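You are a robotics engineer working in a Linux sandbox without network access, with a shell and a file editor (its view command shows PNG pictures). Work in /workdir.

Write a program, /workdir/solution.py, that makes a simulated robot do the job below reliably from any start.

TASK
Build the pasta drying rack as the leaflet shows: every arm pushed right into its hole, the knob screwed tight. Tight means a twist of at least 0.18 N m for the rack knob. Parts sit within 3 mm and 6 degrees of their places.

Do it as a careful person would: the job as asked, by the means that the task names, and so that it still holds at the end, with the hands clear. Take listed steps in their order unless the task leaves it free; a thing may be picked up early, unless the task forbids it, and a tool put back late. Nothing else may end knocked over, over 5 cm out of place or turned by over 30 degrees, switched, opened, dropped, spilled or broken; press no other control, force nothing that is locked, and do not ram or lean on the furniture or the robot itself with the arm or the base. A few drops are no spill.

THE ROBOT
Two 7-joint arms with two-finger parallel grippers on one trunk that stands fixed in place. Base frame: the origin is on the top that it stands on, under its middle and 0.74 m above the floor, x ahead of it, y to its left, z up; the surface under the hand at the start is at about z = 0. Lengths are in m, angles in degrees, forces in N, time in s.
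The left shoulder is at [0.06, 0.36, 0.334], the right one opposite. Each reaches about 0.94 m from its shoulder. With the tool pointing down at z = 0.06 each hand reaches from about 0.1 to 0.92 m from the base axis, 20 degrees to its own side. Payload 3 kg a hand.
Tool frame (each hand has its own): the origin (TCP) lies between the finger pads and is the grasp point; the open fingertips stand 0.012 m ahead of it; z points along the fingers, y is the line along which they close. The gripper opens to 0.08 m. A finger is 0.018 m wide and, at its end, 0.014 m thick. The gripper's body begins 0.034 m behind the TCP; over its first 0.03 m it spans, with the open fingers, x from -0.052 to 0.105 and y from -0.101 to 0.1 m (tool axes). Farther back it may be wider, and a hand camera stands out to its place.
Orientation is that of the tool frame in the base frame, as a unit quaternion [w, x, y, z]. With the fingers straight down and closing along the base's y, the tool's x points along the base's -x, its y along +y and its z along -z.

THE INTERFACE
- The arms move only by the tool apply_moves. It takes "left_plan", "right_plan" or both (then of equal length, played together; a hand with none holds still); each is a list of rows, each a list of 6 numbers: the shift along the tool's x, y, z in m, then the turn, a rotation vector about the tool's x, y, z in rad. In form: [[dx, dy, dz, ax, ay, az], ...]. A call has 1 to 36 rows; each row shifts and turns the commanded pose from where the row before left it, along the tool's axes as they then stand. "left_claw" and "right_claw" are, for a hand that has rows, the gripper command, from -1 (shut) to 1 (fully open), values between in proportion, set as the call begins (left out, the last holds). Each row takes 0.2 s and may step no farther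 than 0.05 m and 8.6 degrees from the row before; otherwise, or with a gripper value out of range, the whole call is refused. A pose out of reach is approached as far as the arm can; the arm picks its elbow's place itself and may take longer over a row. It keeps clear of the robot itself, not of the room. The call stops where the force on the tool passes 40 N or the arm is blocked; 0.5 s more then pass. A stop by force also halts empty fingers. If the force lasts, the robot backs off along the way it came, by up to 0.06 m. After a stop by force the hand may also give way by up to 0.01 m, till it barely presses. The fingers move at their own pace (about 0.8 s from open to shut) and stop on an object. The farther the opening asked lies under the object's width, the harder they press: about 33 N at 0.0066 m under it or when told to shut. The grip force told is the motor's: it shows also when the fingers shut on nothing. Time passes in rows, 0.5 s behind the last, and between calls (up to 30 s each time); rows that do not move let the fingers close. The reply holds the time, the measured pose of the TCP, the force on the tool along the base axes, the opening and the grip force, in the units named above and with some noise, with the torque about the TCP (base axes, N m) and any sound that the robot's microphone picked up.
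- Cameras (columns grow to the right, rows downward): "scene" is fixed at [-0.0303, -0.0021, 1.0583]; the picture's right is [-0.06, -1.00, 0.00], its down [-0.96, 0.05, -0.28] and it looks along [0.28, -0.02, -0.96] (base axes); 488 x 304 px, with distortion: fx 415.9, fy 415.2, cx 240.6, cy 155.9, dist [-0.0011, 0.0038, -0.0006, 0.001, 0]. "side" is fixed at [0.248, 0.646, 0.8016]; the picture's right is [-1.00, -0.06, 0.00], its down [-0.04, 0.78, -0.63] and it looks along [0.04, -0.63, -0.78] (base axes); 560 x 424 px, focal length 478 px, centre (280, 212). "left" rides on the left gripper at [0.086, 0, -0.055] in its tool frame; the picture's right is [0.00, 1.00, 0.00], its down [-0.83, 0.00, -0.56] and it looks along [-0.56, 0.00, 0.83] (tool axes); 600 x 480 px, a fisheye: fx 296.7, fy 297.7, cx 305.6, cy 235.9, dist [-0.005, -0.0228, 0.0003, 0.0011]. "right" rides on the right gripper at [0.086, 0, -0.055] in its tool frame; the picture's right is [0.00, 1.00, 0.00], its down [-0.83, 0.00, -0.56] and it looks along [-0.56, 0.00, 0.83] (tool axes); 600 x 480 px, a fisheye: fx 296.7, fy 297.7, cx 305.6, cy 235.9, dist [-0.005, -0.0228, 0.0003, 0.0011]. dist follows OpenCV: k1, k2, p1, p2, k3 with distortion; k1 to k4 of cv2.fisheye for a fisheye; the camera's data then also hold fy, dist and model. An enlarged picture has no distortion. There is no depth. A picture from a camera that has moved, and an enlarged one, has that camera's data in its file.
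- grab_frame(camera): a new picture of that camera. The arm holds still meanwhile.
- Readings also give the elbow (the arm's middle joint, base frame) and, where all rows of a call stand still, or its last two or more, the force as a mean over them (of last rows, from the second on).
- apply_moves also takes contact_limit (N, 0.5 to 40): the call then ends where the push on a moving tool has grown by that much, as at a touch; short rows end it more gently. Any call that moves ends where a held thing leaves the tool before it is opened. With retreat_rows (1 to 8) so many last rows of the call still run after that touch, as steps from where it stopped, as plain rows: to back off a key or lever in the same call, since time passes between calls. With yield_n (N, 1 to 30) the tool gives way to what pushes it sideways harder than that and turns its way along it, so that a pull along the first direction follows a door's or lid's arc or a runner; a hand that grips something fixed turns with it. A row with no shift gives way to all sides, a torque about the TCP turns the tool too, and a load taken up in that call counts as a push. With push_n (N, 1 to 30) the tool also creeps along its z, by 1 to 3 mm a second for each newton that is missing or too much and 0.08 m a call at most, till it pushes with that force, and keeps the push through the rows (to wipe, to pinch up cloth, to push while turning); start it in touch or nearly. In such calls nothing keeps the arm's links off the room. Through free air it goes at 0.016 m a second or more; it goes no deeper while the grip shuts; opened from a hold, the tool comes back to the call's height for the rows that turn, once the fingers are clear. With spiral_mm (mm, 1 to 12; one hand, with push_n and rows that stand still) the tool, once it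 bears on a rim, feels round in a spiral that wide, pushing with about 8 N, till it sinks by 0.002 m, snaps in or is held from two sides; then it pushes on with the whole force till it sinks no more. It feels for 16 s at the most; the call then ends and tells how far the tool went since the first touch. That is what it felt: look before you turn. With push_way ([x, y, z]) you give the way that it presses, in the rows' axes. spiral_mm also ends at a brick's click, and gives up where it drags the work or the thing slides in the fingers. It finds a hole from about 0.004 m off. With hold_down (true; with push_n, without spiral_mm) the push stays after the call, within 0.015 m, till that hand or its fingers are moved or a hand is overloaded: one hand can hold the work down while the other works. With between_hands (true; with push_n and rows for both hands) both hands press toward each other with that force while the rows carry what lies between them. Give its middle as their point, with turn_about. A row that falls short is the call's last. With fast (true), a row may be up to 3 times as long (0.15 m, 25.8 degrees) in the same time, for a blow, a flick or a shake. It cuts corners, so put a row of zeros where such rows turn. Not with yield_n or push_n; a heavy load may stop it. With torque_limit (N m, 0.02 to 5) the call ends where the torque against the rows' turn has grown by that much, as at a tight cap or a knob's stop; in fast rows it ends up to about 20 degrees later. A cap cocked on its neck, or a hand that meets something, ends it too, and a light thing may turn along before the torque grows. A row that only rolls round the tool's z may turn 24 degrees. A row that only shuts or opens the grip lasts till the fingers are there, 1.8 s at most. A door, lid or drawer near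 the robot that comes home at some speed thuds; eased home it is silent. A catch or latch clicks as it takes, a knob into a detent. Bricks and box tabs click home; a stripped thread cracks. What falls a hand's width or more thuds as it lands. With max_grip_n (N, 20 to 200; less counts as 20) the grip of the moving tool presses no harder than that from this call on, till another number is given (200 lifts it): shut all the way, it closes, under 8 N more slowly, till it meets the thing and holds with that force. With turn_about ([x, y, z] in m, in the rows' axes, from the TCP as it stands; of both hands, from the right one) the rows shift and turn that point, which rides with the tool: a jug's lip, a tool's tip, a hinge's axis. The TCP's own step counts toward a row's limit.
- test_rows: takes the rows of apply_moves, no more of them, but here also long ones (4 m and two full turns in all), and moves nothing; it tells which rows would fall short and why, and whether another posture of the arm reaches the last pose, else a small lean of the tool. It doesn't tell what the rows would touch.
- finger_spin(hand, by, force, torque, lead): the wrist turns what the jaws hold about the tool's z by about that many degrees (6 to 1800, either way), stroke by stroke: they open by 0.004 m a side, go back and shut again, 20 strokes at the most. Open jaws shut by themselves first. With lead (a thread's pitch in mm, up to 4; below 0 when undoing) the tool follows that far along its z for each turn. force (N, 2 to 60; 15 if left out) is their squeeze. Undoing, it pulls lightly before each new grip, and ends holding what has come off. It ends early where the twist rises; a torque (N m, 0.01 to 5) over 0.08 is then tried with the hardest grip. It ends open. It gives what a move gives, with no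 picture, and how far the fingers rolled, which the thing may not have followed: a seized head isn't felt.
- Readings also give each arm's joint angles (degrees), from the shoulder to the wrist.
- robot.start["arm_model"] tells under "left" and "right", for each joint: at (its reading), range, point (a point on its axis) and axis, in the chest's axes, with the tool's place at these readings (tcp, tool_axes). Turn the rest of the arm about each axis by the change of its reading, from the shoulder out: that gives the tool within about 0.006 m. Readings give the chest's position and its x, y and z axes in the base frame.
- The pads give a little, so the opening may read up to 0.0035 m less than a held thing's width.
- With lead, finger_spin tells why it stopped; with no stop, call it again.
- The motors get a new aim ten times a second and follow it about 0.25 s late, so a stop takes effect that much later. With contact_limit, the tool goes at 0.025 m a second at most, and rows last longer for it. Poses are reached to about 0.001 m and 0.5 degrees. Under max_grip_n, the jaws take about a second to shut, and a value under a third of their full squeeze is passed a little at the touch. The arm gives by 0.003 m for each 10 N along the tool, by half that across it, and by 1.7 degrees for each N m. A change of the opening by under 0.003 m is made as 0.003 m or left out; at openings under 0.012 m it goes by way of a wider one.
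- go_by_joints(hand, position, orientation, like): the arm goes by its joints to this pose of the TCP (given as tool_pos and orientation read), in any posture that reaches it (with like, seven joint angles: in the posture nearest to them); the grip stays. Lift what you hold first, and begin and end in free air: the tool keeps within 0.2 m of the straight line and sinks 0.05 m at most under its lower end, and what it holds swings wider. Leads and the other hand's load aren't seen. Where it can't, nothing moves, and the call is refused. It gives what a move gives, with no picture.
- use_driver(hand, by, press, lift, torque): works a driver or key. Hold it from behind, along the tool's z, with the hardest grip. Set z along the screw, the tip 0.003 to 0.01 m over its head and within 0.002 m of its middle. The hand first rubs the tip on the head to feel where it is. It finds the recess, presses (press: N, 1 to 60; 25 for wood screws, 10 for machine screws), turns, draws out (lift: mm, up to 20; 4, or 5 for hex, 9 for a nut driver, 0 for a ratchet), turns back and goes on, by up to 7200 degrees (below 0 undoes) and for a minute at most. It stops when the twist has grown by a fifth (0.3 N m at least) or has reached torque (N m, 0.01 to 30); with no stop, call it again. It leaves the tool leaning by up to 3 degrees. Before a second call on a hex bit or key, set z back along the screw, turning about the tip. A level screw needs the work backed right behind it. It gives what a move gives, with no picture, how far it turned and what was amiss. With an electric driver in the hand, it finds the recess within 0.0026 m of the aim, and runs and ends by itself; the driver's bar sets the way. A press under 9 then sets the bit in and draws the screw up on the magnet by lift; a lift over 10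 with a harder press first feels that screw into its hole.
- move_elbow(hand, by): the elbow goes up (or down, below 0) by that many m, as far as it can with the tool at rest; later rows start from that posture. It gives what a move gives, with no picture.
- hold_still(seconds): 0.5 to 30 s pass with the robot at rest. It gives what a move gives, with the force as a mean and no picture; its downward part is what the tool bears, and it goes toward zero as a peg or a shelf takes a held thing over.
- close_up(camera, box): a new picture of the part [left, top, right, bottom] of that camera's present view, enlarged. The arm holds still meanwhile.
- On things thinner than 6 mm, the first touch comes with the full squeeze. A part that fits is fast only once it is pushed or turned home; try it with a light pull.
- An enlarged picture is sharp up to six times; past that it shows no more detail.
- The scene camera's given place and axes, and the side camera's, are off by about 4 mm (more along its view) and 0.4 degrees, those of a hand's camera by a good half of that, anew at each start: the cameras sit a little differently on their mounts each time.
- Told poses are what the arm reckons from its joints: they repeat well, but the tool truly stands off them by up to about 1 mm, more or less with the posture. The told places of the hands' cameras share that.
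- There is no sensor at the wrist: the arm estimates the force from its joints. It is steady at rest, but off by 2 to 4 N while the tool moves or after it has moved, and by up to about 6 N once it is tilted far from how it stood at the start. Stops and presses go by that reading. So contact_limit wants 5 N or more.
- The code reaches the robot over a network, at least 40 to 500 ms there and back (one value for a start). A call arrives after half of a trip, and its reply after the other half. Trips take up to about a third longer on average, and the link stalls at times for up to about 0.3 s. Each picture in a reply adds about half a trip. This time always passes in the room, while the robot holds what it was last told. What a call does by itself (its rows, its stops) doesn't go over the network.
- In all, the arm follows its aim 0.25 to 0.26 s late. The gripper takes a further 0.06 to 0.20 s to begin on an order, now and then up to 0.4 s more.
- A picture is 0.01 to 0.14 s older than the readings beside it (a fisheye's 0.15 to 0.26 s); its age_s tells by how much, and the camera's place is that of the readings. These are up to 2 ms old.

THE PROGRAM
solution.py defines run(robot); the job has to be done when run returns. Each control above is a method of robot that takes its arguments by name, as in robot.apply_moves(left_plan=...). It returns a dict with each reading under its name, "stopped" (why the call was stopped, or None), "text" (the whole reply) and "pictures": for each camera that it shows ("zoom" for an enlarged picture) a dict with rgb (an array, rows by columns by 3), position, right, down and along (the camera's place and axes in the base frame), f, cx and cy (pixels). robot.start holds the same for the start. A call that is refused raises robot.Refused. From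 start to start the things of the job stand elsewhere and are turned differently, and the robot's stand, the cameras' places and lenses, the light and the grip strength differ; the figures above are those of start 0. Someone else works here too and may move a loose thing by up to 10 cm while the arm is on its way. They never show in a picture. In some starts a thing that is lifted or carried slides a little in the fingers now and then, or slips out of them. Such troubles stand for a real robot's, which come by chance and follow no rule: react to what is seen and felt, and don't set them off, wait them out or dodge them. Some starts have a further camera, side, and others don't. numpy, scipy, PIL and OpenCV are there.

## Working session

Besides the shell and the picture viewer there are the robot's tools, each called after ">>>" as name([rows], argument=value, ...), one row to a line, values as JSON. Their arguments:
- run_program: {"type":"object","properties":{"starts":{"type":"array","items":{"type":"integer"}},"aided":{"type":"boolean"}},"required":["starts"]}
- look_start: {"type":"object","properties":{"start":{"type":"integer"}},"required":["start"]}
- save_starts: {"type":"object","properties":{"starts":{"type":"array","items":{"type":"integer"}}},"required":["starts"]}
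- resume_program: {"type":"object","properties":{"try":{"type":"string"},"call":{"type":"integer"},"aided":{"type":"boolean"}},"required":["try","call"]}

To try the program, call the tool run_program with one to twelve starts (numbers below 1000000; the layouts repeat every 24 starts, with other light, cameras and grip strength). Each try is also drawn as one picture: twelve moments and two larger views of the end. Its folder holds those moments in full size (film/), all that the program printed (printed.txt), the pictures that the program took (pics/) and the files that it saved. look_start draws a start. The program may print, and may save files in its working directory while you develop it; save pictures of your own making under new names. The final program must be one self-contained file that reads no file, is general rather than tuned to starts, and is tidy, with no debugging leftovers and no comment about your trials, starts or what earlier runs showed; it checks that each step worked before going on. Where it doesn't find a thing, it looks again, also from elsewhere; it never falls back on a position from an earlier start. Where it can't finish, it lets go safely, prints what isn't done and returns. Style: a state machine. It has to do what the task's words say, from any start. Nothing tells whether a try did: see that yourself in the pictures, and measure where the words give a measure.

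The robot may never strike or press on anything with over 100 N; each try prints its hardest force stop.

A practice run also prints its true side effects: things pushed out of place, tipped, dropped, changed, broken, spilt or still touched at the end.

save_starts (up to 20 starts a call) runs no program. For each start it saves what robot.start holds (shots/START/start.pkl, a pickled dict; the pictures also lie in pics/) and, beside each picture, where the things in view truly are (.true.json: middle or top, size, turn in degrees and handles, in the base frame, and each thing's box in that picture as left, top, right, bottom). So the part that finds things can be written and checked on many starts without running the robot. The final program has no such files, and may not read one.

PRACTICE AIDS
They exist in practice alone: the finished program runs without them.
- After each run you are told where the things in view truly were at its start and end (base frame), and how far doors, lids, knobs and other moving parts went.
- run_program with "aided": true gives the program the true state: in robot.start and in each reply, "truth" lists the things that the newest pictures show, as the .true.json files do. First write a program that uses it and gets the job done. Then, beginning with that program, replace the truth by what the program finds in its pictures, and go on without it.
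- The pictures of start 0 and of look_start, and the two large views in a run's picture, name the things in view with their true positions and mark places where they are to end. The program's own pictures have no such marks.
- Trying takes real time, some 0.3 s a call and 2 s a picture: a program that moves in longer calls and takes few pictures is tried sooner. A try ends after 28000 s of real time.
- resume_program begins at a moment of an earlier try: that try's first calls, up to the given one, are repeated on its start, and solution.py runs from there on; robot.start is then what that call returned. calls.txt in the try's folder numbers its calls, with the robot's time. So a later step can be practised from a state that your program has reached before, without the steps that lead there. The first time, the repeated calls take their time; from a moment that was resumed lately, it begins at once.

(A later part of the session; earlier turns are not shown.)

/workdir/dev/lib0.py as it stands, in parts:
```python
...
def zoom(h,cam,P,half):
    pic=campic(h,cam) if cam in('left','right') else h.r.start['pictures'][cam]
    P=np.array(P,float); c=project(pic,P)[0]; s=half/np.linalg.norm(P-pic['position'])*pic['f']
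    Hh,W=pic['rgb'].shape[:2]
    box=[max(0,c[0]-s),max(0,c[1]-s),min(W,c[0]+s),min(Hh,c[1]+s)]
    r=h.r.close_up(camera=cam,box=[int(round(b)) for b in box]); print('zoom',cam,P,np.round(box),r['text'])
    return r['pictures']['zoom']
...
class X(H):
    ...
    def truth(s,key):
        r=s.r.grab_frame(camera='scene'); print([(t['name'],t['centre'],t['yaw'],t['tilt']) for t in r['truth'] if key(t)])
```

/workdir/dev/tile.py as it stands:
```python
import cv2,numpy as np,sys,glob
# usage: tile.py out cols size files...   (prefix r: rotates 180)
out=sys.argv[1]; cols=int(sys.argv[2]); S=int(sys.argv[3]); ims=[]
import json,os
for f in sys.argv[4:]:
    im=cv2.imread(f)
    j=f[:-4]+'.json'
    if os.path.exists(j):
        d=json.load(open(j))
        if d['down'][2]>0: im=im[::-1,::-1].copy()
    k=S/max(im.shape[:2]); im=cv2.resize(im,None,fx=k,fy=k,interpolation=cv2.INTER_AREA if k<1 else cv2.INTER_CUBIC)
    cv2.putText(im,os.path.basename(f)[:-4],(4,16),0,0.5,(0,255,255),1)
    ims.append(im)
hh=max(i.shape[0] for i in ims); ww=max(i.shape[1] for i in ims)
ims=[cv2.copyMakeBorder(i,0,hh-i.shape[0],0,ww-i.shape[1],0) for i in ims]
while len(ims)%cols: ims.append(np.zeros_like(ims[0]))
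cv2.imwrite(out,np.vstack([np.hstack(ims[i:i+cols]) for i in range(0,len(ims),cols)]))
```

View /workdir/dev/v.png

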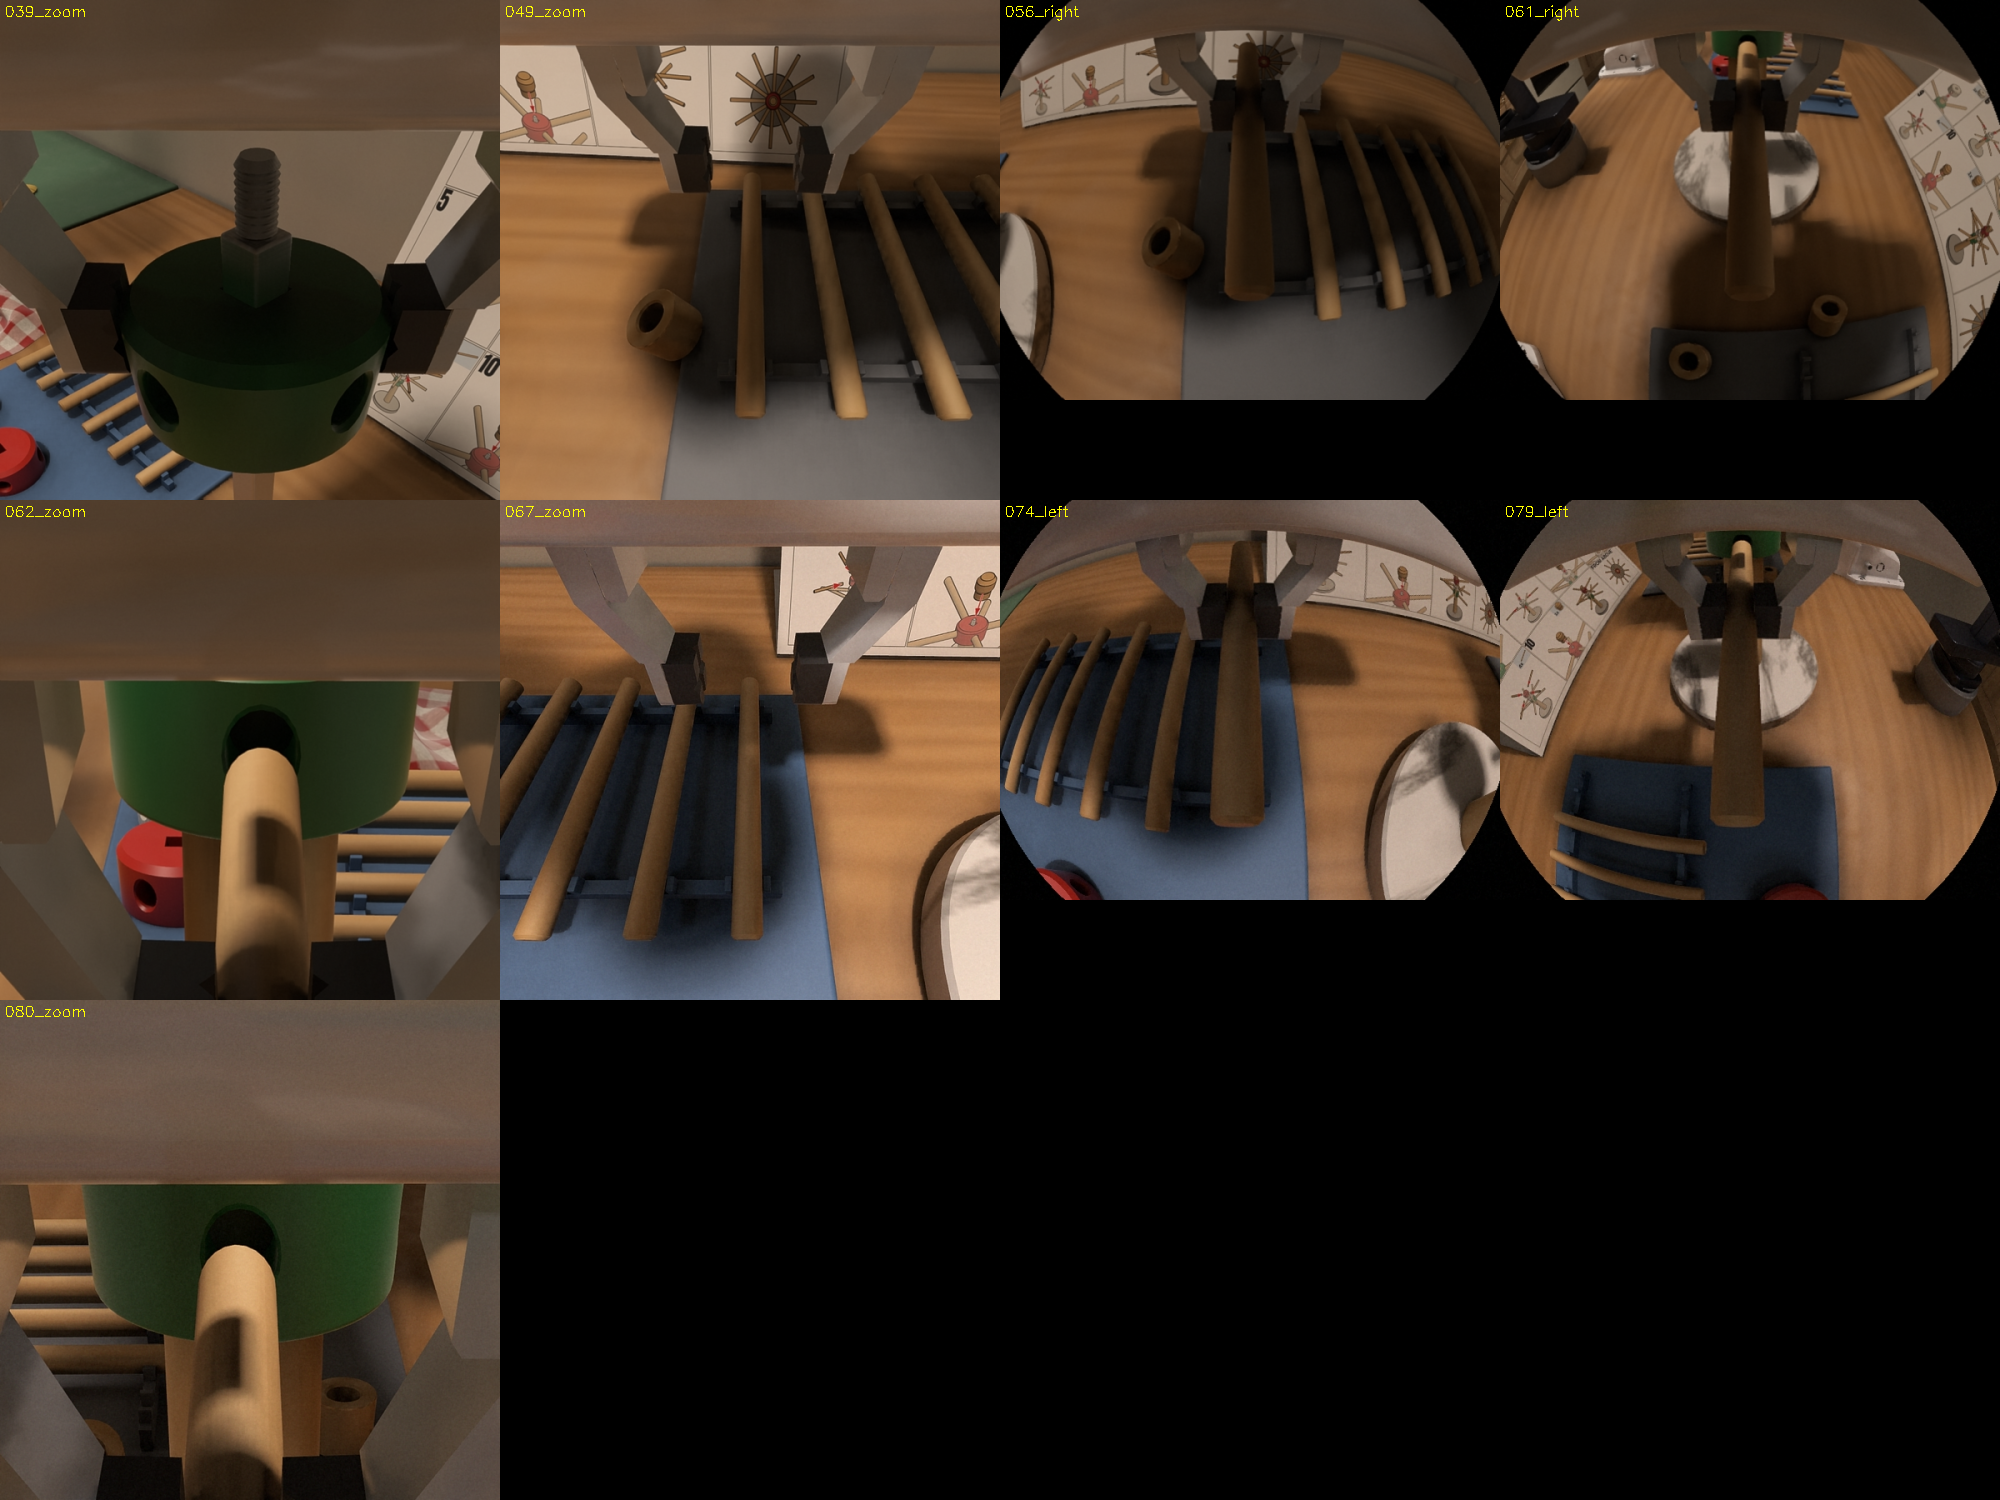

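```bash
cd /workdir; cat >> dev/lib0.py <<'E'
def both(h,dl,dr,n=1,**kw):
    h.last=h.r.apply_moves(left_plan=[[x/n for x in dl]+[0,0,0]]*n,right_plan=[[x/n for x in dr]+[0,0,0]]*n,**kw)
    L=h.last; print(L['time'],'L',L['left_tool_pos'],L['left_force'],'R',L['right_tool_pos'],L['right_force'],'gap',round(np.linalg.norm(np.array(L['left_tool_pos'])-L['right_tool_pos']),4),[l for l in L['text'].split('\n') if not any(l.startswith(k) for k in('time','left','right','chest'))])
E
cat dev/lib0.py > solution.py; cat >> solution.py <<'E'
def run(robot):
    h=X(robot)
    S=np.array([0.29,-0.016,0]); T=lambda t:t['centre'][2]>0.1
    both(h,[-0.008,0,0],[-0.008,0,0],2)
    zoom(h,'left',S+[0,0.03,0.163],0.02);zoom(h,'right',S+[0,-0.03,0.163],0.02)
    for k in range(16):
        both(h,[-0.002,0,0],[-0.002,0,0])
        if k%4==3: h.truth(T)
        if max(abs(h.last['left_force'][1]),abs(h.last['right_force'][1]))>30: break
    zoom(h,'left',S+[0,0.03,0.163],0.02);zoom(h,'right',S+[0,-0.03,0.163],0.02)
    for k in range(6): both(h,[0.001,0,0],[0.001,0,0])
    both(h,[0,0,0],[0,0,0],left_claw=-0.3,right_claw=-0.3)
    both(h,[0,0,-0.05],[0,0,-0.05],2)
    h.truth(T)
    zoom(h,'left',S+[0,0.08,0.163],0.1);zoom(h,'right',S+[0,-0.08,0.163],0.1)
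E
```

```text
(no output)
```

>>> resume_program(try="010_start19", call=66, aided=true)

```text
start 19: the program ran to its end; ended at 117 s after 36 calls; force stops 0; side effects: none; picture: runs/011_start19/film.png
truly, at the start (base frame, m): pasta rack stand middle [0.29, -0.016, 0.141], turned -179.0 degrees; green rack hub middle [0.146, 0.134, 0.013], turned 118.0 degrees; rack arm middle [0.39, 0.34, 0.024], turned 0.0 degrees; rack arm middle [0.396, -0.234, 0.024], turned 2.0 degrees; rack arm middle [0.39, 0.3, 0.024], turned 0.0 degrees; rack arm middle [0.397, -0.273, 0.024], turned 2.0 degrees; rack spacer middle [0.251, -0.23, 0.019], turned -111.0 degrees; white rack hub middle [0.248, 0.33, 0.021], turned -60.0 degrees; rack arm middle [0.39, 0.26, 0.024], turned 0.0 degrees; rack arm middle [0.398, -0.313, 0.024], turned 2.0 degrees; rack arm middle [0.39, 0.22, 0.024], turned 0.0 degrees; rack arm middle [0.4, -0.353, 0.024], turned 2.0 degrees; rack spacer middle [0.361, -0.192, 0.016], turned 17.0 degrees; red rack hub middle [0.248, 0.24, 0.021], turned -30.0 degrees; rack arm middle [0.39, 0.18, 0.024], turned 0.0 degrees; rack arm middle [0.401, -0.393, 0.024], turned 2.0 degrees
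truly, at the end (base frame, m): pasta rack stand middle [0.29, -0.016, 0.141], turned -179.0 degrees; green rack hub middle [0.29, -0.016, 0.163], turned 1.0 degrees; rack arm middle [0.39, 0.341, 0.024], turned 0.0 degrees; rack arm middle [0.291, -0.103, 0.16], turned 91.0 degrees; rack arm middle [0.39, 0.301, 0.024], turned 0.0 degrees; rack arm middle [0.397, -0.274, 0.024], turned 2.0 degrees; rack spacer middle [0.251, -0.231, 0.019], turned -111.0 degrees; white rack hub middle [0.248, 0.33, 0.021], turned -60.0 degrees; rack arm middle [0.39, 0.261, 0.024], turned 0.0 degrees; rack arm middle [0.398, -0.314, 0.024], turned 2.0 degrees; rack arm middle [0.39, 0.221, 0.024], turned 0.0 degrees; rack arm middle [0.4, -0.354, 0.024], turned 2.0 degrees; rack spacer middle [0.361, -0.192, 0.016], turned 17.0 degrees; red rack hub middle [0.248, 0.24, 0.021], turned -30.0 degrees; rack arm middle [0.39, 0.181, 0.024], turned 0.0 degrees; rack arm middle [0.401, -0.394, 0.024], turned 2.0 degrees
9.0 L [0.2888, 0.0717, 0.1664] [0.7, 0.4, 1.1] R [0.2915, -0.1037, 0.1671] [1.3, -0.5, 0.4] gap 0.1754 []
100.0 L [0.289, 0.0698, 0.1663] [1.3, 3.9, 1.4] R [0.2913, -0.1023, 0.1669] [2.0, -4.1, 0.3] gap 0.1721 []
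101.0 L [0.289, 0.0698, 0.1663] [1.1, 10.1, 2.5] R [0.291, -0.1022, 0.1667] [2.4, -11.6, 2.1] gap 0.172 []
[('pasta rack stand', [0.29, -0.016, 0.141], -179.0, 0), ('green rack hub', [0.29, -0.016, 0.163], 1.0, 0), ('rack arm', [0.291, -0.103, 0.162], 91.0, 2)]
102.4 L [0.289, 0.0696, 0.166] [0.0, 16.7, 3.5] R [0.2909, -0.1021, 0.1663] [2.4, -17.5, 2.1] gap 0.1717 []
103.4 L [0.2884, 0.0692, 0.1654] [1.5, 20.7, 2.1] R [0.2906, -0.1006, 0.1651] [3.0, -20.6, 1.4] gap 0.1698 []
104.4 L [0.2887, 0.0671, 0.165] [1.2, 20.7, 1.9] R [0.2903, -0.0997, 0.1651] [3.3, -20.8, 0.6] gap 0.1668 []
105.4 L [0.2886, 0.0657, 0.1651] [0.5, 21.4, 0.4] R [0.2904, -0.0975, 0.165] [2.1, -20.8, 0.5] gap 0.1632 []
[('pasta rack stand', [0.29, -0.016, 0.141], -179.0, 0), ('green rack hub', [0.289, -0.016, 0.163], 1.0, 0), ('rack arm', [0.29, -0.102, 0.161], 91.0, 2)]
zoom left [0.29  0.014 0.163] [267. 369. 347. 449.] 4.95 times; it has an f, cx and cy of its own
zoom right [ 0.29  -0.046  0.163] [265. 369. 345. 449.] 4.95 times; it has an f, cx and cy of its own
107.8 L [0.2886, 0.0652, 0.1651] [0.4, 17.9, 1.2] R [0.2901, -0.0982, 0.1649] [2.8, -17.1, -0.3] gap 0.1634 []
108.8 L [0.2886, 0.0658, 0.1649] [0.8, 14.2, 2.0] R [0.2904, -0.0975, 0.1648] [2.7, -13.4, -1.3] gap 0.1633 []
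109.8 L [0.2886, 0.0658, 0.1657] [1.3, 10.6, 0.5] R [0.2905, -0.0976, 0.1653] [2.5, -11.9, -0.6] gap 0.1634 []
110.8 L [0.2886, 0.0657, 0.1657] [1.1, 9.6, 0.8] R [0.2906, -0.0978, 0.1651] [1.4, -10.2, -0.2] gap 0.1635 []
111.8 L [0.2887, 0.0656, 0.1662] [1.6, 6.0, 0.8] R [0.2905, -0.0979, 0.1658] [1.2, -6.5, -1.6] gap 0.1635 []
112.8 L [0.2886, 0.0656, 0.1665] [0.8, 1.5, -0.1] R [0.2905, -0.0977, 0.1666] [1.6, -3.1, -1.6] gap 0.1633 []
114.0 L [0.2889, 0.065, 0.1665] [0.4, 0.5, 0.1] R [0.2905, -0.0966, 0.1666] [1.5, -1.4, 0.0] gap 0.1616 []
115.2 L [0.2885, 0.0654, 0.2169] [1.5, -0.5, -1.2] R [0.2911, -0.0968, 0.2172] [2.9, -0.3, -0.4] gap 0.1622 []
[('pasta rack stand', [0.29, -0.016, 0.141], -179.0, 0), ('green rack hub', [0.29, -0.016, 0.163], 1.0, 0), ('rack arm', [0.291, -0.103, 0.16], 91.0, 3)]
zoom left [0.29  0.064 0.163] [ 96.  48. 521. 472.] 0.75 times; it has an f, cx and cy of its own
zoom right [ 0.29  -0.096  0.163] [ 96.  46. 521. 471.] 0.75 times; it has an f, cx and cy of its own
```

```bash
cd /workdir; cat runs/011_start19/printed.txt | cut -c1-220 | head -22;  python3 dev/tile.py dev/v.png 3 600 $(ls runs/011_start19/pics/*.png | grep -v 000_ | grep -v scene| tail -6); cat runs/011_start19/calls.txt | tail -3
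```

```text
87.2 L [0.2889, 0.0916, 0.1668] [1.3, 1.6, 0.8] R [0.291, -0.1228, 0.1663] [2.7, -0.7, 1.3] gap 0.2144 []
zoom left [0.29  0.014 0.163] [272. 388. 340. 457.] 5.38 times; it has an f, cx and cy of its own
zoom right [ 0.29  -0.046  0.163] [271. 388. 339. 457.] 5.38 times; it has an f, cx and cy of its own
89.0 L [0.2883, 0.089, 0.1668] [1.2, 1.4, 1.4] R [0.2913, -0.1213, 0.1666] [2.6, -0.7, 1.3] gap 0.2103 []
90.1 L [0.2884, 0.0874, 0.1666] [0.9, 1.5, 0.0] R [0.2908, -0.1193, 0.1674] [2.3, -1.2, 0.8] gap 0.2067 []
91.1 L [0.2883, 0.0857, 0.1665] [1.3, 1.0, 0.3] R [0.2917, -0.1173, 0.1668] [2.0, -1.3, 0.7] gap 0.203 []
92.1 L [0.2887, 0.0834, 0.1664] [1.2, 0.7, -0.1] R [0.2915, -0.1152, 0.167] [1.6, -1.3, 0.3] gap 0.1986 []
[('pasta rack stand', [0.29, -0.016, 0.141], -179.0, 0), ('green rack hub', [0.29, -0.016, 0.163], 1.0, 0), ('rack arm', [0.291, -0.115, 0.163], 91.0, 2)]
93.5 L [0.2888, 0.0813, 0.1664] [0.4, 1.1, -0.1] R [0.2911, -0.1134, 0.1671] [2.0, -0.4, 0.7] gap 0.1947 []
94.5 L [0.2892, 0.0795, 0.1666] [0.2, 1.6, 1.1] R [0.2912, -0.1112, 0.167] [2.3, -0.4, 1.0] gap 0.1907 []
95.5 L [0.2892, 0.0777, 0.1663] [1.7, 1.4, 0.8] R [0.2908, -0.1089, 0.167] [2.3, -1.4, 0.7] gap 0.1866 []
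96.5 L [0.2885, 0.0755, 0.1663] [1.8, 0.7, 0.5] R [0.2907, -0.107, 0.1671] [1.5, -1.0, 0.4] gap 0.1825 []
[('pasta rack stand', [0.29, -0.016, 0.141], -179.0, 0), ('green rack hub', [0.29, -0.016, 0.163], 0.0, 0), ('rack arm', [0.291, -0.107, 0.163], 91.0, 2)]
98.0 L [0.2886, 0.0735, 0.1663] [0.9, 0.7, 1.4] R [0.2917, -0.1049, 0.1671] [1.7, -1.0, 0.1] gap 0.1784 []
99.0 L [0.2888, 0.0717, 0.1664] [0.7, 0.4, 1.1] R [0.2915, -0.1037, 0.1671] [1.3, -0.5, 0.4] gap 0.1754 []
100.0 L [0.289, 0.0698, 0.1663] [1.3, 3.9, 1.4] R [0.2913, -0.1023, 0.1669] [2.0, -4.1, 0.3] gap 0.1721 []
101.0 L [0.289, 0.0698, 0.1663] [1.1, 10.1, 2.5] R [0.291, -0.1022, 0.1667] [2.4, -11.6, 2.1] gap 0.172 []
[('pasta rack stand', [0.29, -0.016, 0.141], -179.0, 0), ('green rack hub', [0.29, -0.016, 0.163], 1.0, 0), ('rack arm', [0.291, -0.103, 0.162], 91.0, 2)]
102.4 L [0.289, 0.0696, 0.166] [0.0, 16.7, 3.5] R [0.2909, -0.1021, 0.1663] [2.4, -17.5, 2.1] gap 0.1717 []
103.4 L [0.2884, 0.0692, 0.1654] [1.5, 20.7, 2.1] R [0.2906, -0.1006, 0.1651] [3.0, -20.6, 1.4] gap 0.1698 []
104.4 L [0.2887, 0.0671, 0.165] [1.2, 20.7, 1.9] R [0.2903, -0.0997, 0.1651] [3.3, -20.8, 0.6] gap 0.1668 []
105.4 L [0.2886, 0.0657, 0.1651] [0.5, 21.4, 0.4] R [0.2904, -0.0975, 0.165] [2.1, -20.8, 0.5] gap 0.1632 []
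100 115.5 s grab_frame
101 115.9 s close_up
102 116.3 s close_up
```

View /workdir/dev/v.png

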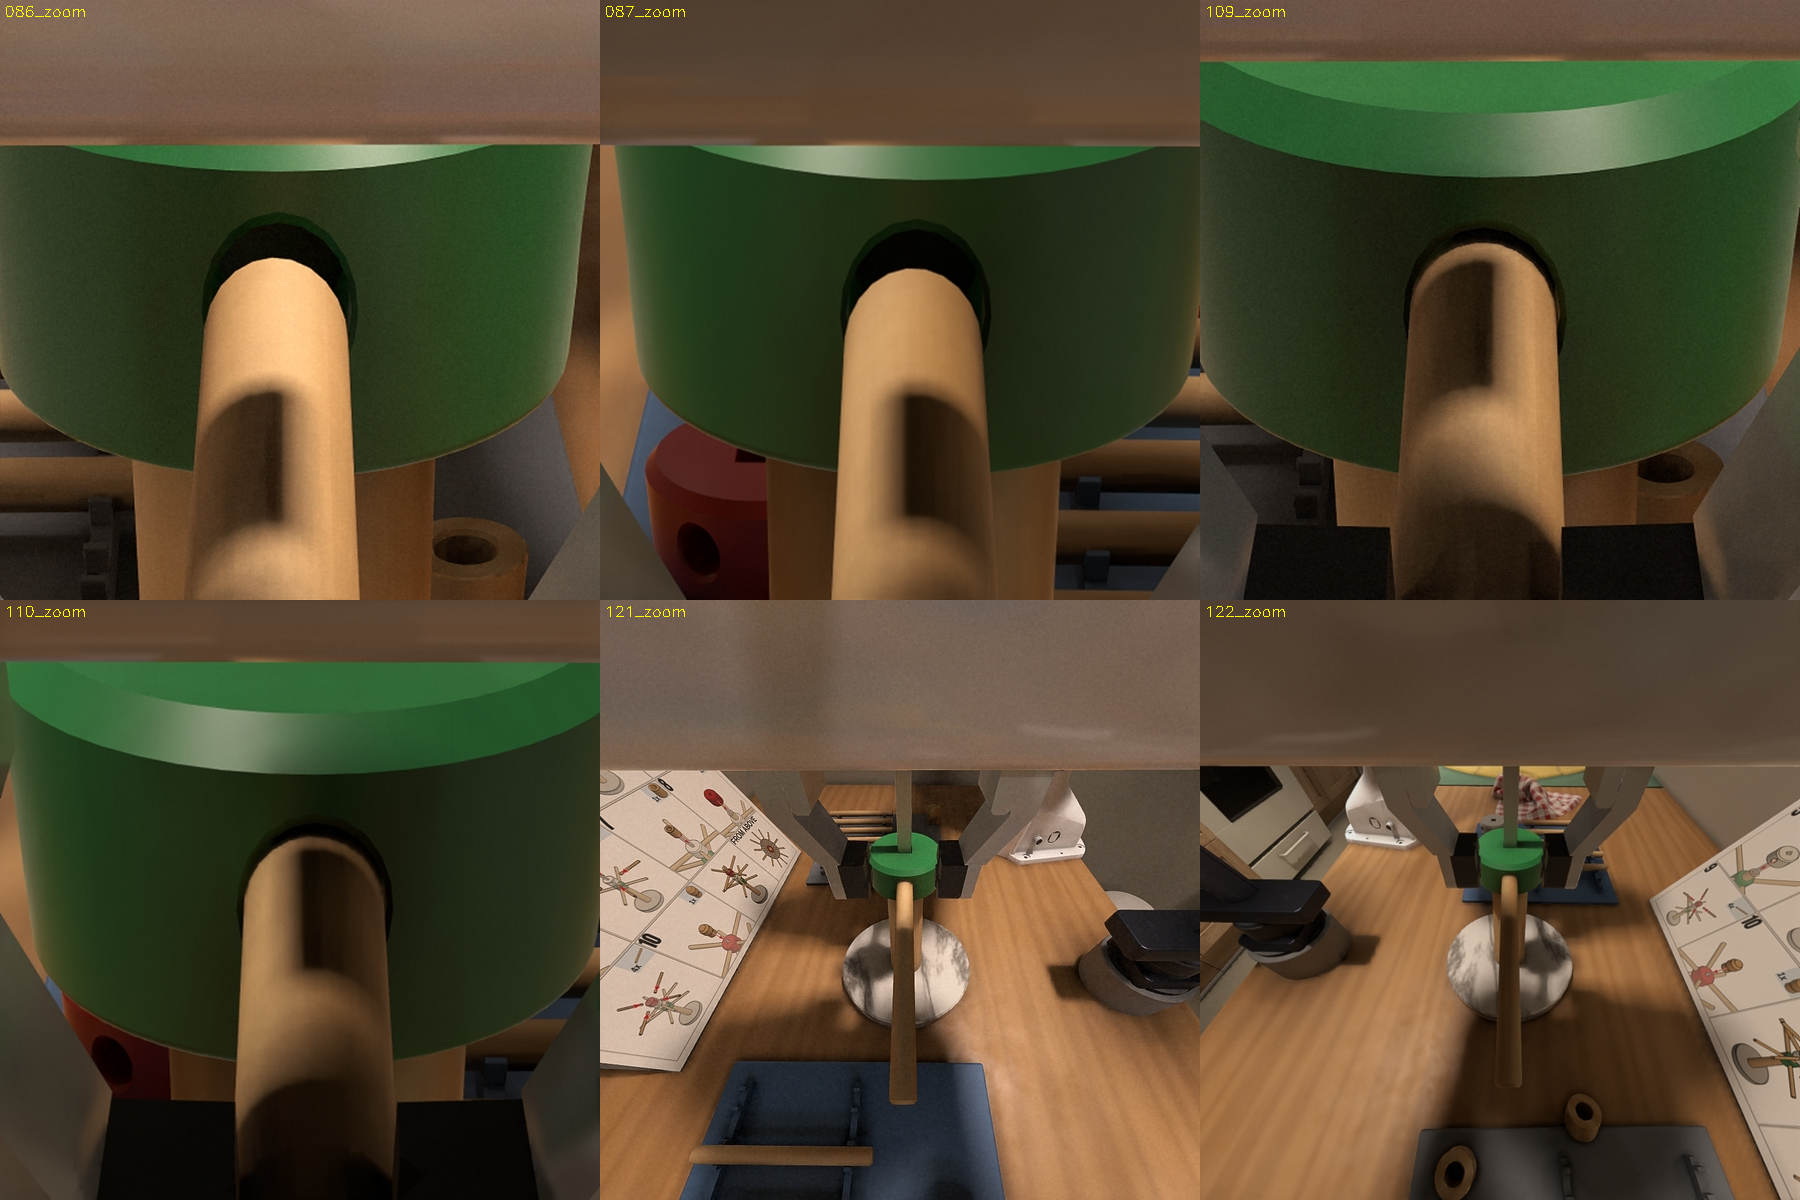

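```bash
cd /workdir; cat dev/lib0.py > solution.py; cat >> solution.py <<'E'
def run(robot):
    h=X(robot)
    S=np.array([0.29,-0.016,0]); T=lambda t:t['centre'][2]>0.1
    both(h,[0.1,0,0],[0.1,0,0],4,left_claw=-1,right_claw=-1)
    both(h,[0,0,0.048],[0,0,0.048],3)
    for k in range(14):
        both(h,[-0.002,0,0],[-0.002,0,0])
        if max(abs(h.last['left_force'][1]),abs(h.last['right_force'][1]))>8: h.truth(T)
        if max(abs(h.last['left_force'][1]),abs(h.last['right_force'][1]))>33: break
    both(h,[0.02,0,0],[0.02,0,0],3)
    h.truth(T)
    both(h,[0,0,-0.048],[0,0,-0.048],3)
    both(h,[-0.1,0,0],[-0.1,0,0],4,left_claw=-0.3,right_claw=-0.3)
    both(h,[0,0,0.046],[0,0,0.046],3)
    both(h,[0,0,0],[0,0,0],left_claw=-1,right_claw=-1)
    h.truth(T)
    for k in range(5):
        both(h,[0.002,0,0],[0.002,0,0])
    h.truth(T)
E
```

```text
(no output)
```

>>> resume_program(try="011_start19", call=102, aided=true)

```text
start 19: the program ran to its end; ended at 145 s after 29 calls; force stops 0; side effects: rack arm1 is still touched; rack arm10 is still touched; picture: runs/012_start19/film.png
truly, at the start (base frame, m): pasta rack stand middle [0.29, -0.016, 0.141], turned -179.0 degrees; green rack hub middle [0.146, 0.134, 0.013], turned 118.0 degrees; rack arm middle [0.39, 0.34, 0.024], turned 0.0 degrees; rack arm middle [0.396, -0.234, 0.024], turned 2.0 degrees; rack arm middle [0.39, 0.3, 0.024], turned 0.0 degrees; rack arm middle [0.397, -0.273, 0.024], turned 2.0 degrees; rack spacer middle [0.251, -0.23, 0.019], turned -111.0 degrees; white rack hub middle [0.248, 0.33, 0.021], turned -60.0 degrees; rack arm middle [0.39, 0.26, 0.024], turned 0.0 degrees; rack arm middle [0.398, -0.313, 0.024], turned 2.0 degrees; rack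 arm middle [0.39, 0.22, 0.024], turned 0.0 degrees; rack arm middle [0.4, -0.353, 0.024], turned 2.0 degrees; rack spacer middle [0.361, -0.192, 0.016], turned 17.0 degrees; red rack hub middle [0.248, 0.24, 0.021], turned -30.0 degrees; rack arm middle [0.39, 0.18, 0.024], turned 0.0 degrees; rack arm middle [0.401, -0.393, 0.024], turned 2.0 degrees
truly, at the end (base frame, m): pasta rack stand middle [0.29, -0.016, 0.141], turned -179.0 degrees; green rack hub middle [0.29, -0.016, 0.163], turned 0.0 degrees; rack arm middle [0.39, 0.341, 0.024], turned 0.0 degrees; rack arm middle [0.291, -0.112, 0.16], turned 91.0 degrees; rack arm middle [0.39, 0.301, 0.024], turned 0.0 degrees; rack arm middle [0.397, -0.274, 0.024], turned 2.0 degrees; rack spacer middle [0.251, -0.231, 0.019], turned -111.0 degrees; white rack hub middle [0.248, 0.33, 0.021], turned -60.0 degrees; rack arm middle [0.39, 0.261, 0.024], turned 0.0 degrees; rack arm middle [0.398, -0.314, 0.024], turned 2.0 degrees; rack arm middle [0.39, 0.221, 0.024], turned 0.0 degrees; rack arm middle [0.4, -0.354, 0.024], turned 2.0 degrees; rack spacer middle [0.361, -0.192, 0.016], turned 17.0 degrees; red rack hub middle [0.248, 0.24, 0.021], turned -30.0 degrees; rack arm middle [0.39, 0.181, 0.024], turned 0.0 degrees; rack arm middle [0.401, -0.394, 0.024], turned 2.0 degrees
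 0.5] gap 0.3402 []
[('pasta rack stand', [0.29, -0.016, 0.141], -179.0, 0), ('green rack hub', [0.29, -0.016, 0.163], 1.0, 0), ('rack arm', [0.291, -0.103, 0.16], 91.0, 2)]
128.0 L [0.2865, 0.1539, 0.1682] [-0.5, 19.0, 2.5] R [0.2922, -0.186, 0.1679] [1.6, -18.4, 2.2] gap 0.3399 []
[('pasta rack stand', [0.29, -0.016, 0.141], -179.0, 0), ('green rack hub', [0.29, -0.016, 0.163], 1.0, 0), ('rack arm', [0.29, -0.103, 0.16], 91.0, 3)]
129.4 L [0.2865, 0.1535, 0.1672] [0.2, 26.7, 4.0] R [0.2916, -0.1859, 0.1674] [1.9, -24.9, 2.6] gap 0.3394 []
[('pasta rack stand', [0.29, -0.016, 0.141], -179.0, 0), ('green rack hub', [0.289, -0.016, 0.163], 0.0, 0), ('rack arm', [0.29, -0.103, 0.16], 91.0, 3)]
130.8 L [0.2861, 0.1533, 0.167] [0.0, 33.3, 3.5] R [0.2914, -0.1858, 0.1674] [1.8, -32.5, 2.6] gap 0.3391 []
[('pasta rack stand', [0.29, -0.016, 0.141], -179.0, 0), ('green rack hub', [0.289, -0.016, 0.163], 0.0, 0), ('rack arm', [0.29, -0.102, 0.16], 91.0, 3)]
132.6 L [0.2878, 0.1654, 0.169] [2.0, -1.8, -0.4] R [0.2931, -0.1975, 0.1689] [1.3, 0.7, 0.3] gap 0.3629 []
[('pasta rack stand', [0.29, -0.016, 0.141], -179.0, 0), ('green rack hub', [0.29, -0.016, 0.163], 1.0, 0), ('rack arm', [0.291, -0.103, 0.16], 91.0, 2)]
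134.4 L [0.2875, 0.1652, 0.2168] [1.2, -1.2, 0.0] R [0.2925, -0.1973, 0.2173] [1.0, -0.9, 0.3] gap 0.3625 []
136.0 L [0.2886, 0.0646, 0.2165] [-0.5, 0.0, 1.7] R [0.2911, -0.0972, 0.2166] [1.4, -0.6, 0.8] gap 0.1618 []
137.4 L [0.2888, 0.0653, 0.171] [1.1, -0.9, 1.9] R [0.2906, -0.0972, 0.171] [0.7, 0.0, 0.9] gap 0.1625 []
138.9 L [0.2886, 0.0654, 0.171] [0.9, -1.0, 1.9] R [0.2906, -0.0973, 0.171] [1.0, -0.1, 0.8] gap 0.1627 []
[('pasta rack stand', [0.29, -0.016, 0.141], -179.0, 0), ('green rack hub', [0.289, -0.016, 0.163], 0.0, 0), ('rack arm', [0.29, -0.103, 0.16], 91.0, 2)]
140.3 L [0.2886, 0.0672, 0.1712] [0.1, -1.0, 1.7] R [0.2906, -0.0995, 0.171] [1.0, -0.2, 0.1] gap 0.1667 []
141.3 L [0.2884, 0.0692, 0.1713] [1.4, -2.0, 0.2] R [0.2909, -0.1008, 0.1709] [1.5, -0.1, 1.0] gap 0.17 []
142.3 L [0.2892, 0.0714, 0.171] [0.7, -1.4, 0.7] R [0.291, -0.103, 0.171] [1.1, 1.3, 1.0] gap 0.1744 []
143.3 L [0.2891, 0.0734, 0.1709] [0.9, -2.2, 0.8] R [0.2912, -0.1049, 0.1707] [1.2, 0.5, 0.1] gap 0.1783 []
144.3 L [0.2888, 0.0752, 0.1708] [1.3, -2.4, 0.1] R [0.2915, -0.1071, 0.1705] [2.7, 1.4, 0.1] gap 0.1823 []
[('pasta rack stand', [0.29, -0.016, 0.141], -179.0, 0), ('green rack hub', [0.29, -0.016, 0.163], 0.0, 0), ('rack arm', [0.291, -0.112, 0.16], 91.0, 2)]
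```

```bash
cd /workdir; cat runs/012_start19/printed.txt | cut -c1-220
```

```text
118.1 L [0.2871, 0.165, 0.2168] [1.5, -2.1, 0.1] R [0.2921, -0.1965, 0.2169] [1.6, -0.1, 0.4] gap 0.3615 []
119.5 L [0.2877, 0.1653, 0.1696] [1.3, 0.6, 2.5] R [0.2928, -0.1971, 0.1691] [3.1, -1.5, 0.9] gap 0.3624 []
120.5 L [0.2879, 0.1633, 0.1686] [0.8, 0.4, -0.3] R [0.2924, -0.1951, 0.1689] [2.1, -1.6, -0.1] gap 0.3584 []
121.5 L [0.2878, 0.1614, 0.1686] [1.4, 0.7, -0.1] R [0.2934, -0.1932, 0.1687] [1.7, -1.6, -0.4] gap 0.3546 []
122.5 L [0.288, 0.1594, 0.1684] [1.7, 0.4, 1.2] R [0.2932, -0.1911, 0.1686] [2.4, -0.8, 0.6] gap 0.3505 []
123.5 L [0.2872, 0.1573, 0.1685] [0.4, 0.8, 1.1] R [0.2926, -0.1892, 0.1686] [2.2, -1.6, 0.9] gap 0.3465 []
124.5 L [0.2874, 0.1553, 0.1686] [1.0, 1.0, 0.8] R [0.2927, -0.1871, 0.1686] [2.2, -1.3, -0.1] gap 0.3424 []
125.5 L [0.2873, 0.1544, 0.1692] [0.3, 5.5, 1.2] R [0.2922, -0.1862, 0.1684] [2.3, -5.8, 0.7] gap 0.3406 []
126.5 L [0.2869, 0.1541, 0.1684] [0.3, 12.0, 2.0] R [0.2924, -0.1861, 0.1687] [2.1, -12.1, 0.5] gap 0.3402 []
[('pasta rack stand', [0.29, -0.016, 0.141], -179.0, 0), ('green rack hub', [0.29, -0.016, 0.163], 1.0, 0), ('rack arm', [0.291, -0.103, 0.16], 91.0, 2)]
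128.0 L [0.2865, 0.1539, 0.1682] [-0.5, 19.0, 2.5] R [0.2922, -0.186, 0.1679] [1.6, -18.4, 2.2] gap 0.3399 []
[('pasta rack stand', [0.29, -0.016, 0.141], -179.0, 0), ('green rack hub', [0.29, -0.016, 0.163], 1.0, 0), ('rack arm', [0.29, -0.103, 0.16], 91.0, 3)]
129.4 L [0.2865, 0.1535, 0.1672] [0.2, 26.7, 4.0] R [0.2916, -0.1859, 0.1674] [1.9, -24.9, 2.6] gap 0.3394 []
[('pasta rack stand', [0.29, -0.016, 0.141], -179.0, 0), ('green rack hub', [0.289, -0.016, 0.163], 0.0, 0), ('rack arm', [0.29, -0.103, 0.16], 91.0, 3)]
130.8 L [0.2861, 0.1533, 0.167] [0.0, 33.3, 3.5] R [0.2914, -0.1858, 0.1674] [1.8, -32.5, 2.6] gap 0.3391 []
[('pasta rack stand', [0.29, -0.016, 0.141], -179.0, 0), ('green rack hub', [0.289, -0.016, 0.163], 0.0, 0), ('rack arm', [0.29, -0.102, 0.16], 91.0, 3)]
132.6 L [0.2878, 0.1654, 0.169] [2.0, -1.8, -0.4] R [0.2931, -0.1975, 0.1689] [1.3, 0.7, 0.3] gap 0.3629 []
[('pasta rack stand', [0.29, -0.016, 0.141], -179.0, 0), ('green rack hub', [0.29, -0.016, 0.163], 1.0, 0), ('rack arm', [0.291, -0.103, 0.16], 91.0, 2)]
134.4 L [0.2875, 0.1652, 0.2168] [1.2, -1.2, 0.0] R [0.2925, -0.1973, 0.2173] [1.0, -0.9, 0.3] gap 0.3625 []
136.0 L [0.2886, 0.0646, 0.2165] [-0.5, 0.0, 1.7] R [0.2911, -0.0972, 0.2166] [1.4, -0.6, 0.8] gap 0.1618 []
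137.4 L [0.2888, 0.0653, 0.171] [1.1, -0.9, 1.9] R [0.2906, -0.0972, 0.171] [0.7, 0.0, 0.9] gap 0.1625 []
138.9 L [0.2886, 0.0654, 0.171] [0.9, -1.0, 1.9] R [0.2906, -0.0973, 0.171] [1.0, -0.1, 0.8] gap 0.1627 []
[('pasta rack stand', [0.29, -0.016, 0.141], -179.0, 0), ('green rack hub', [0.289, -0.016, 0.163], 0.0, 0), ('rack arm', [0.29, -0.103, 0.16], 91.0, 2)]
140.3 L [0.2886, 0.0672, 0.1712] [0.1, -1.0, 1.7] R [0.2906, -0.0995, 0.171] [1.0, -0.2, 0.1] gap 0.1667 []
141.3 L [0.2884, 0.0692, 0.1713] [1.4, -2.0, 0.2] R [0.2909, -0.1008, 0.1709] [1.5, -0.1, 1.0] gap 0.17 []
142.3 L [0.2892, 0.0714, 0.171] [0.7, -1.4, 0.7] R [0.291, -0.103, 0.171] [1.1, 1.3, 1.0] gap 0.1744 []
143.3 L [0.2891, 0.0734, 0.1709] [0.9, -2.2, 0.8] R [0.2912, -0.1049, 0.1707] [1.2, 0.5, 0.1] gap 0.1783 []
144.3 L [0.2888, 0.0752, 0.1708] [1.3, -2.4, 0.1] R [0.2915, -0.1071, 0.1705] [2.7, 1.4, 0.1] gap 0.1823 []
[('pasta rack stand', [0.29, -0.016, 0.141], -179.0, 0), ('green rack hub', [0.29, -0.016, 0.163], 0.0, 0), ('rack arm', [0.291, -0.112, 0.16], 91.0, 2)]
```

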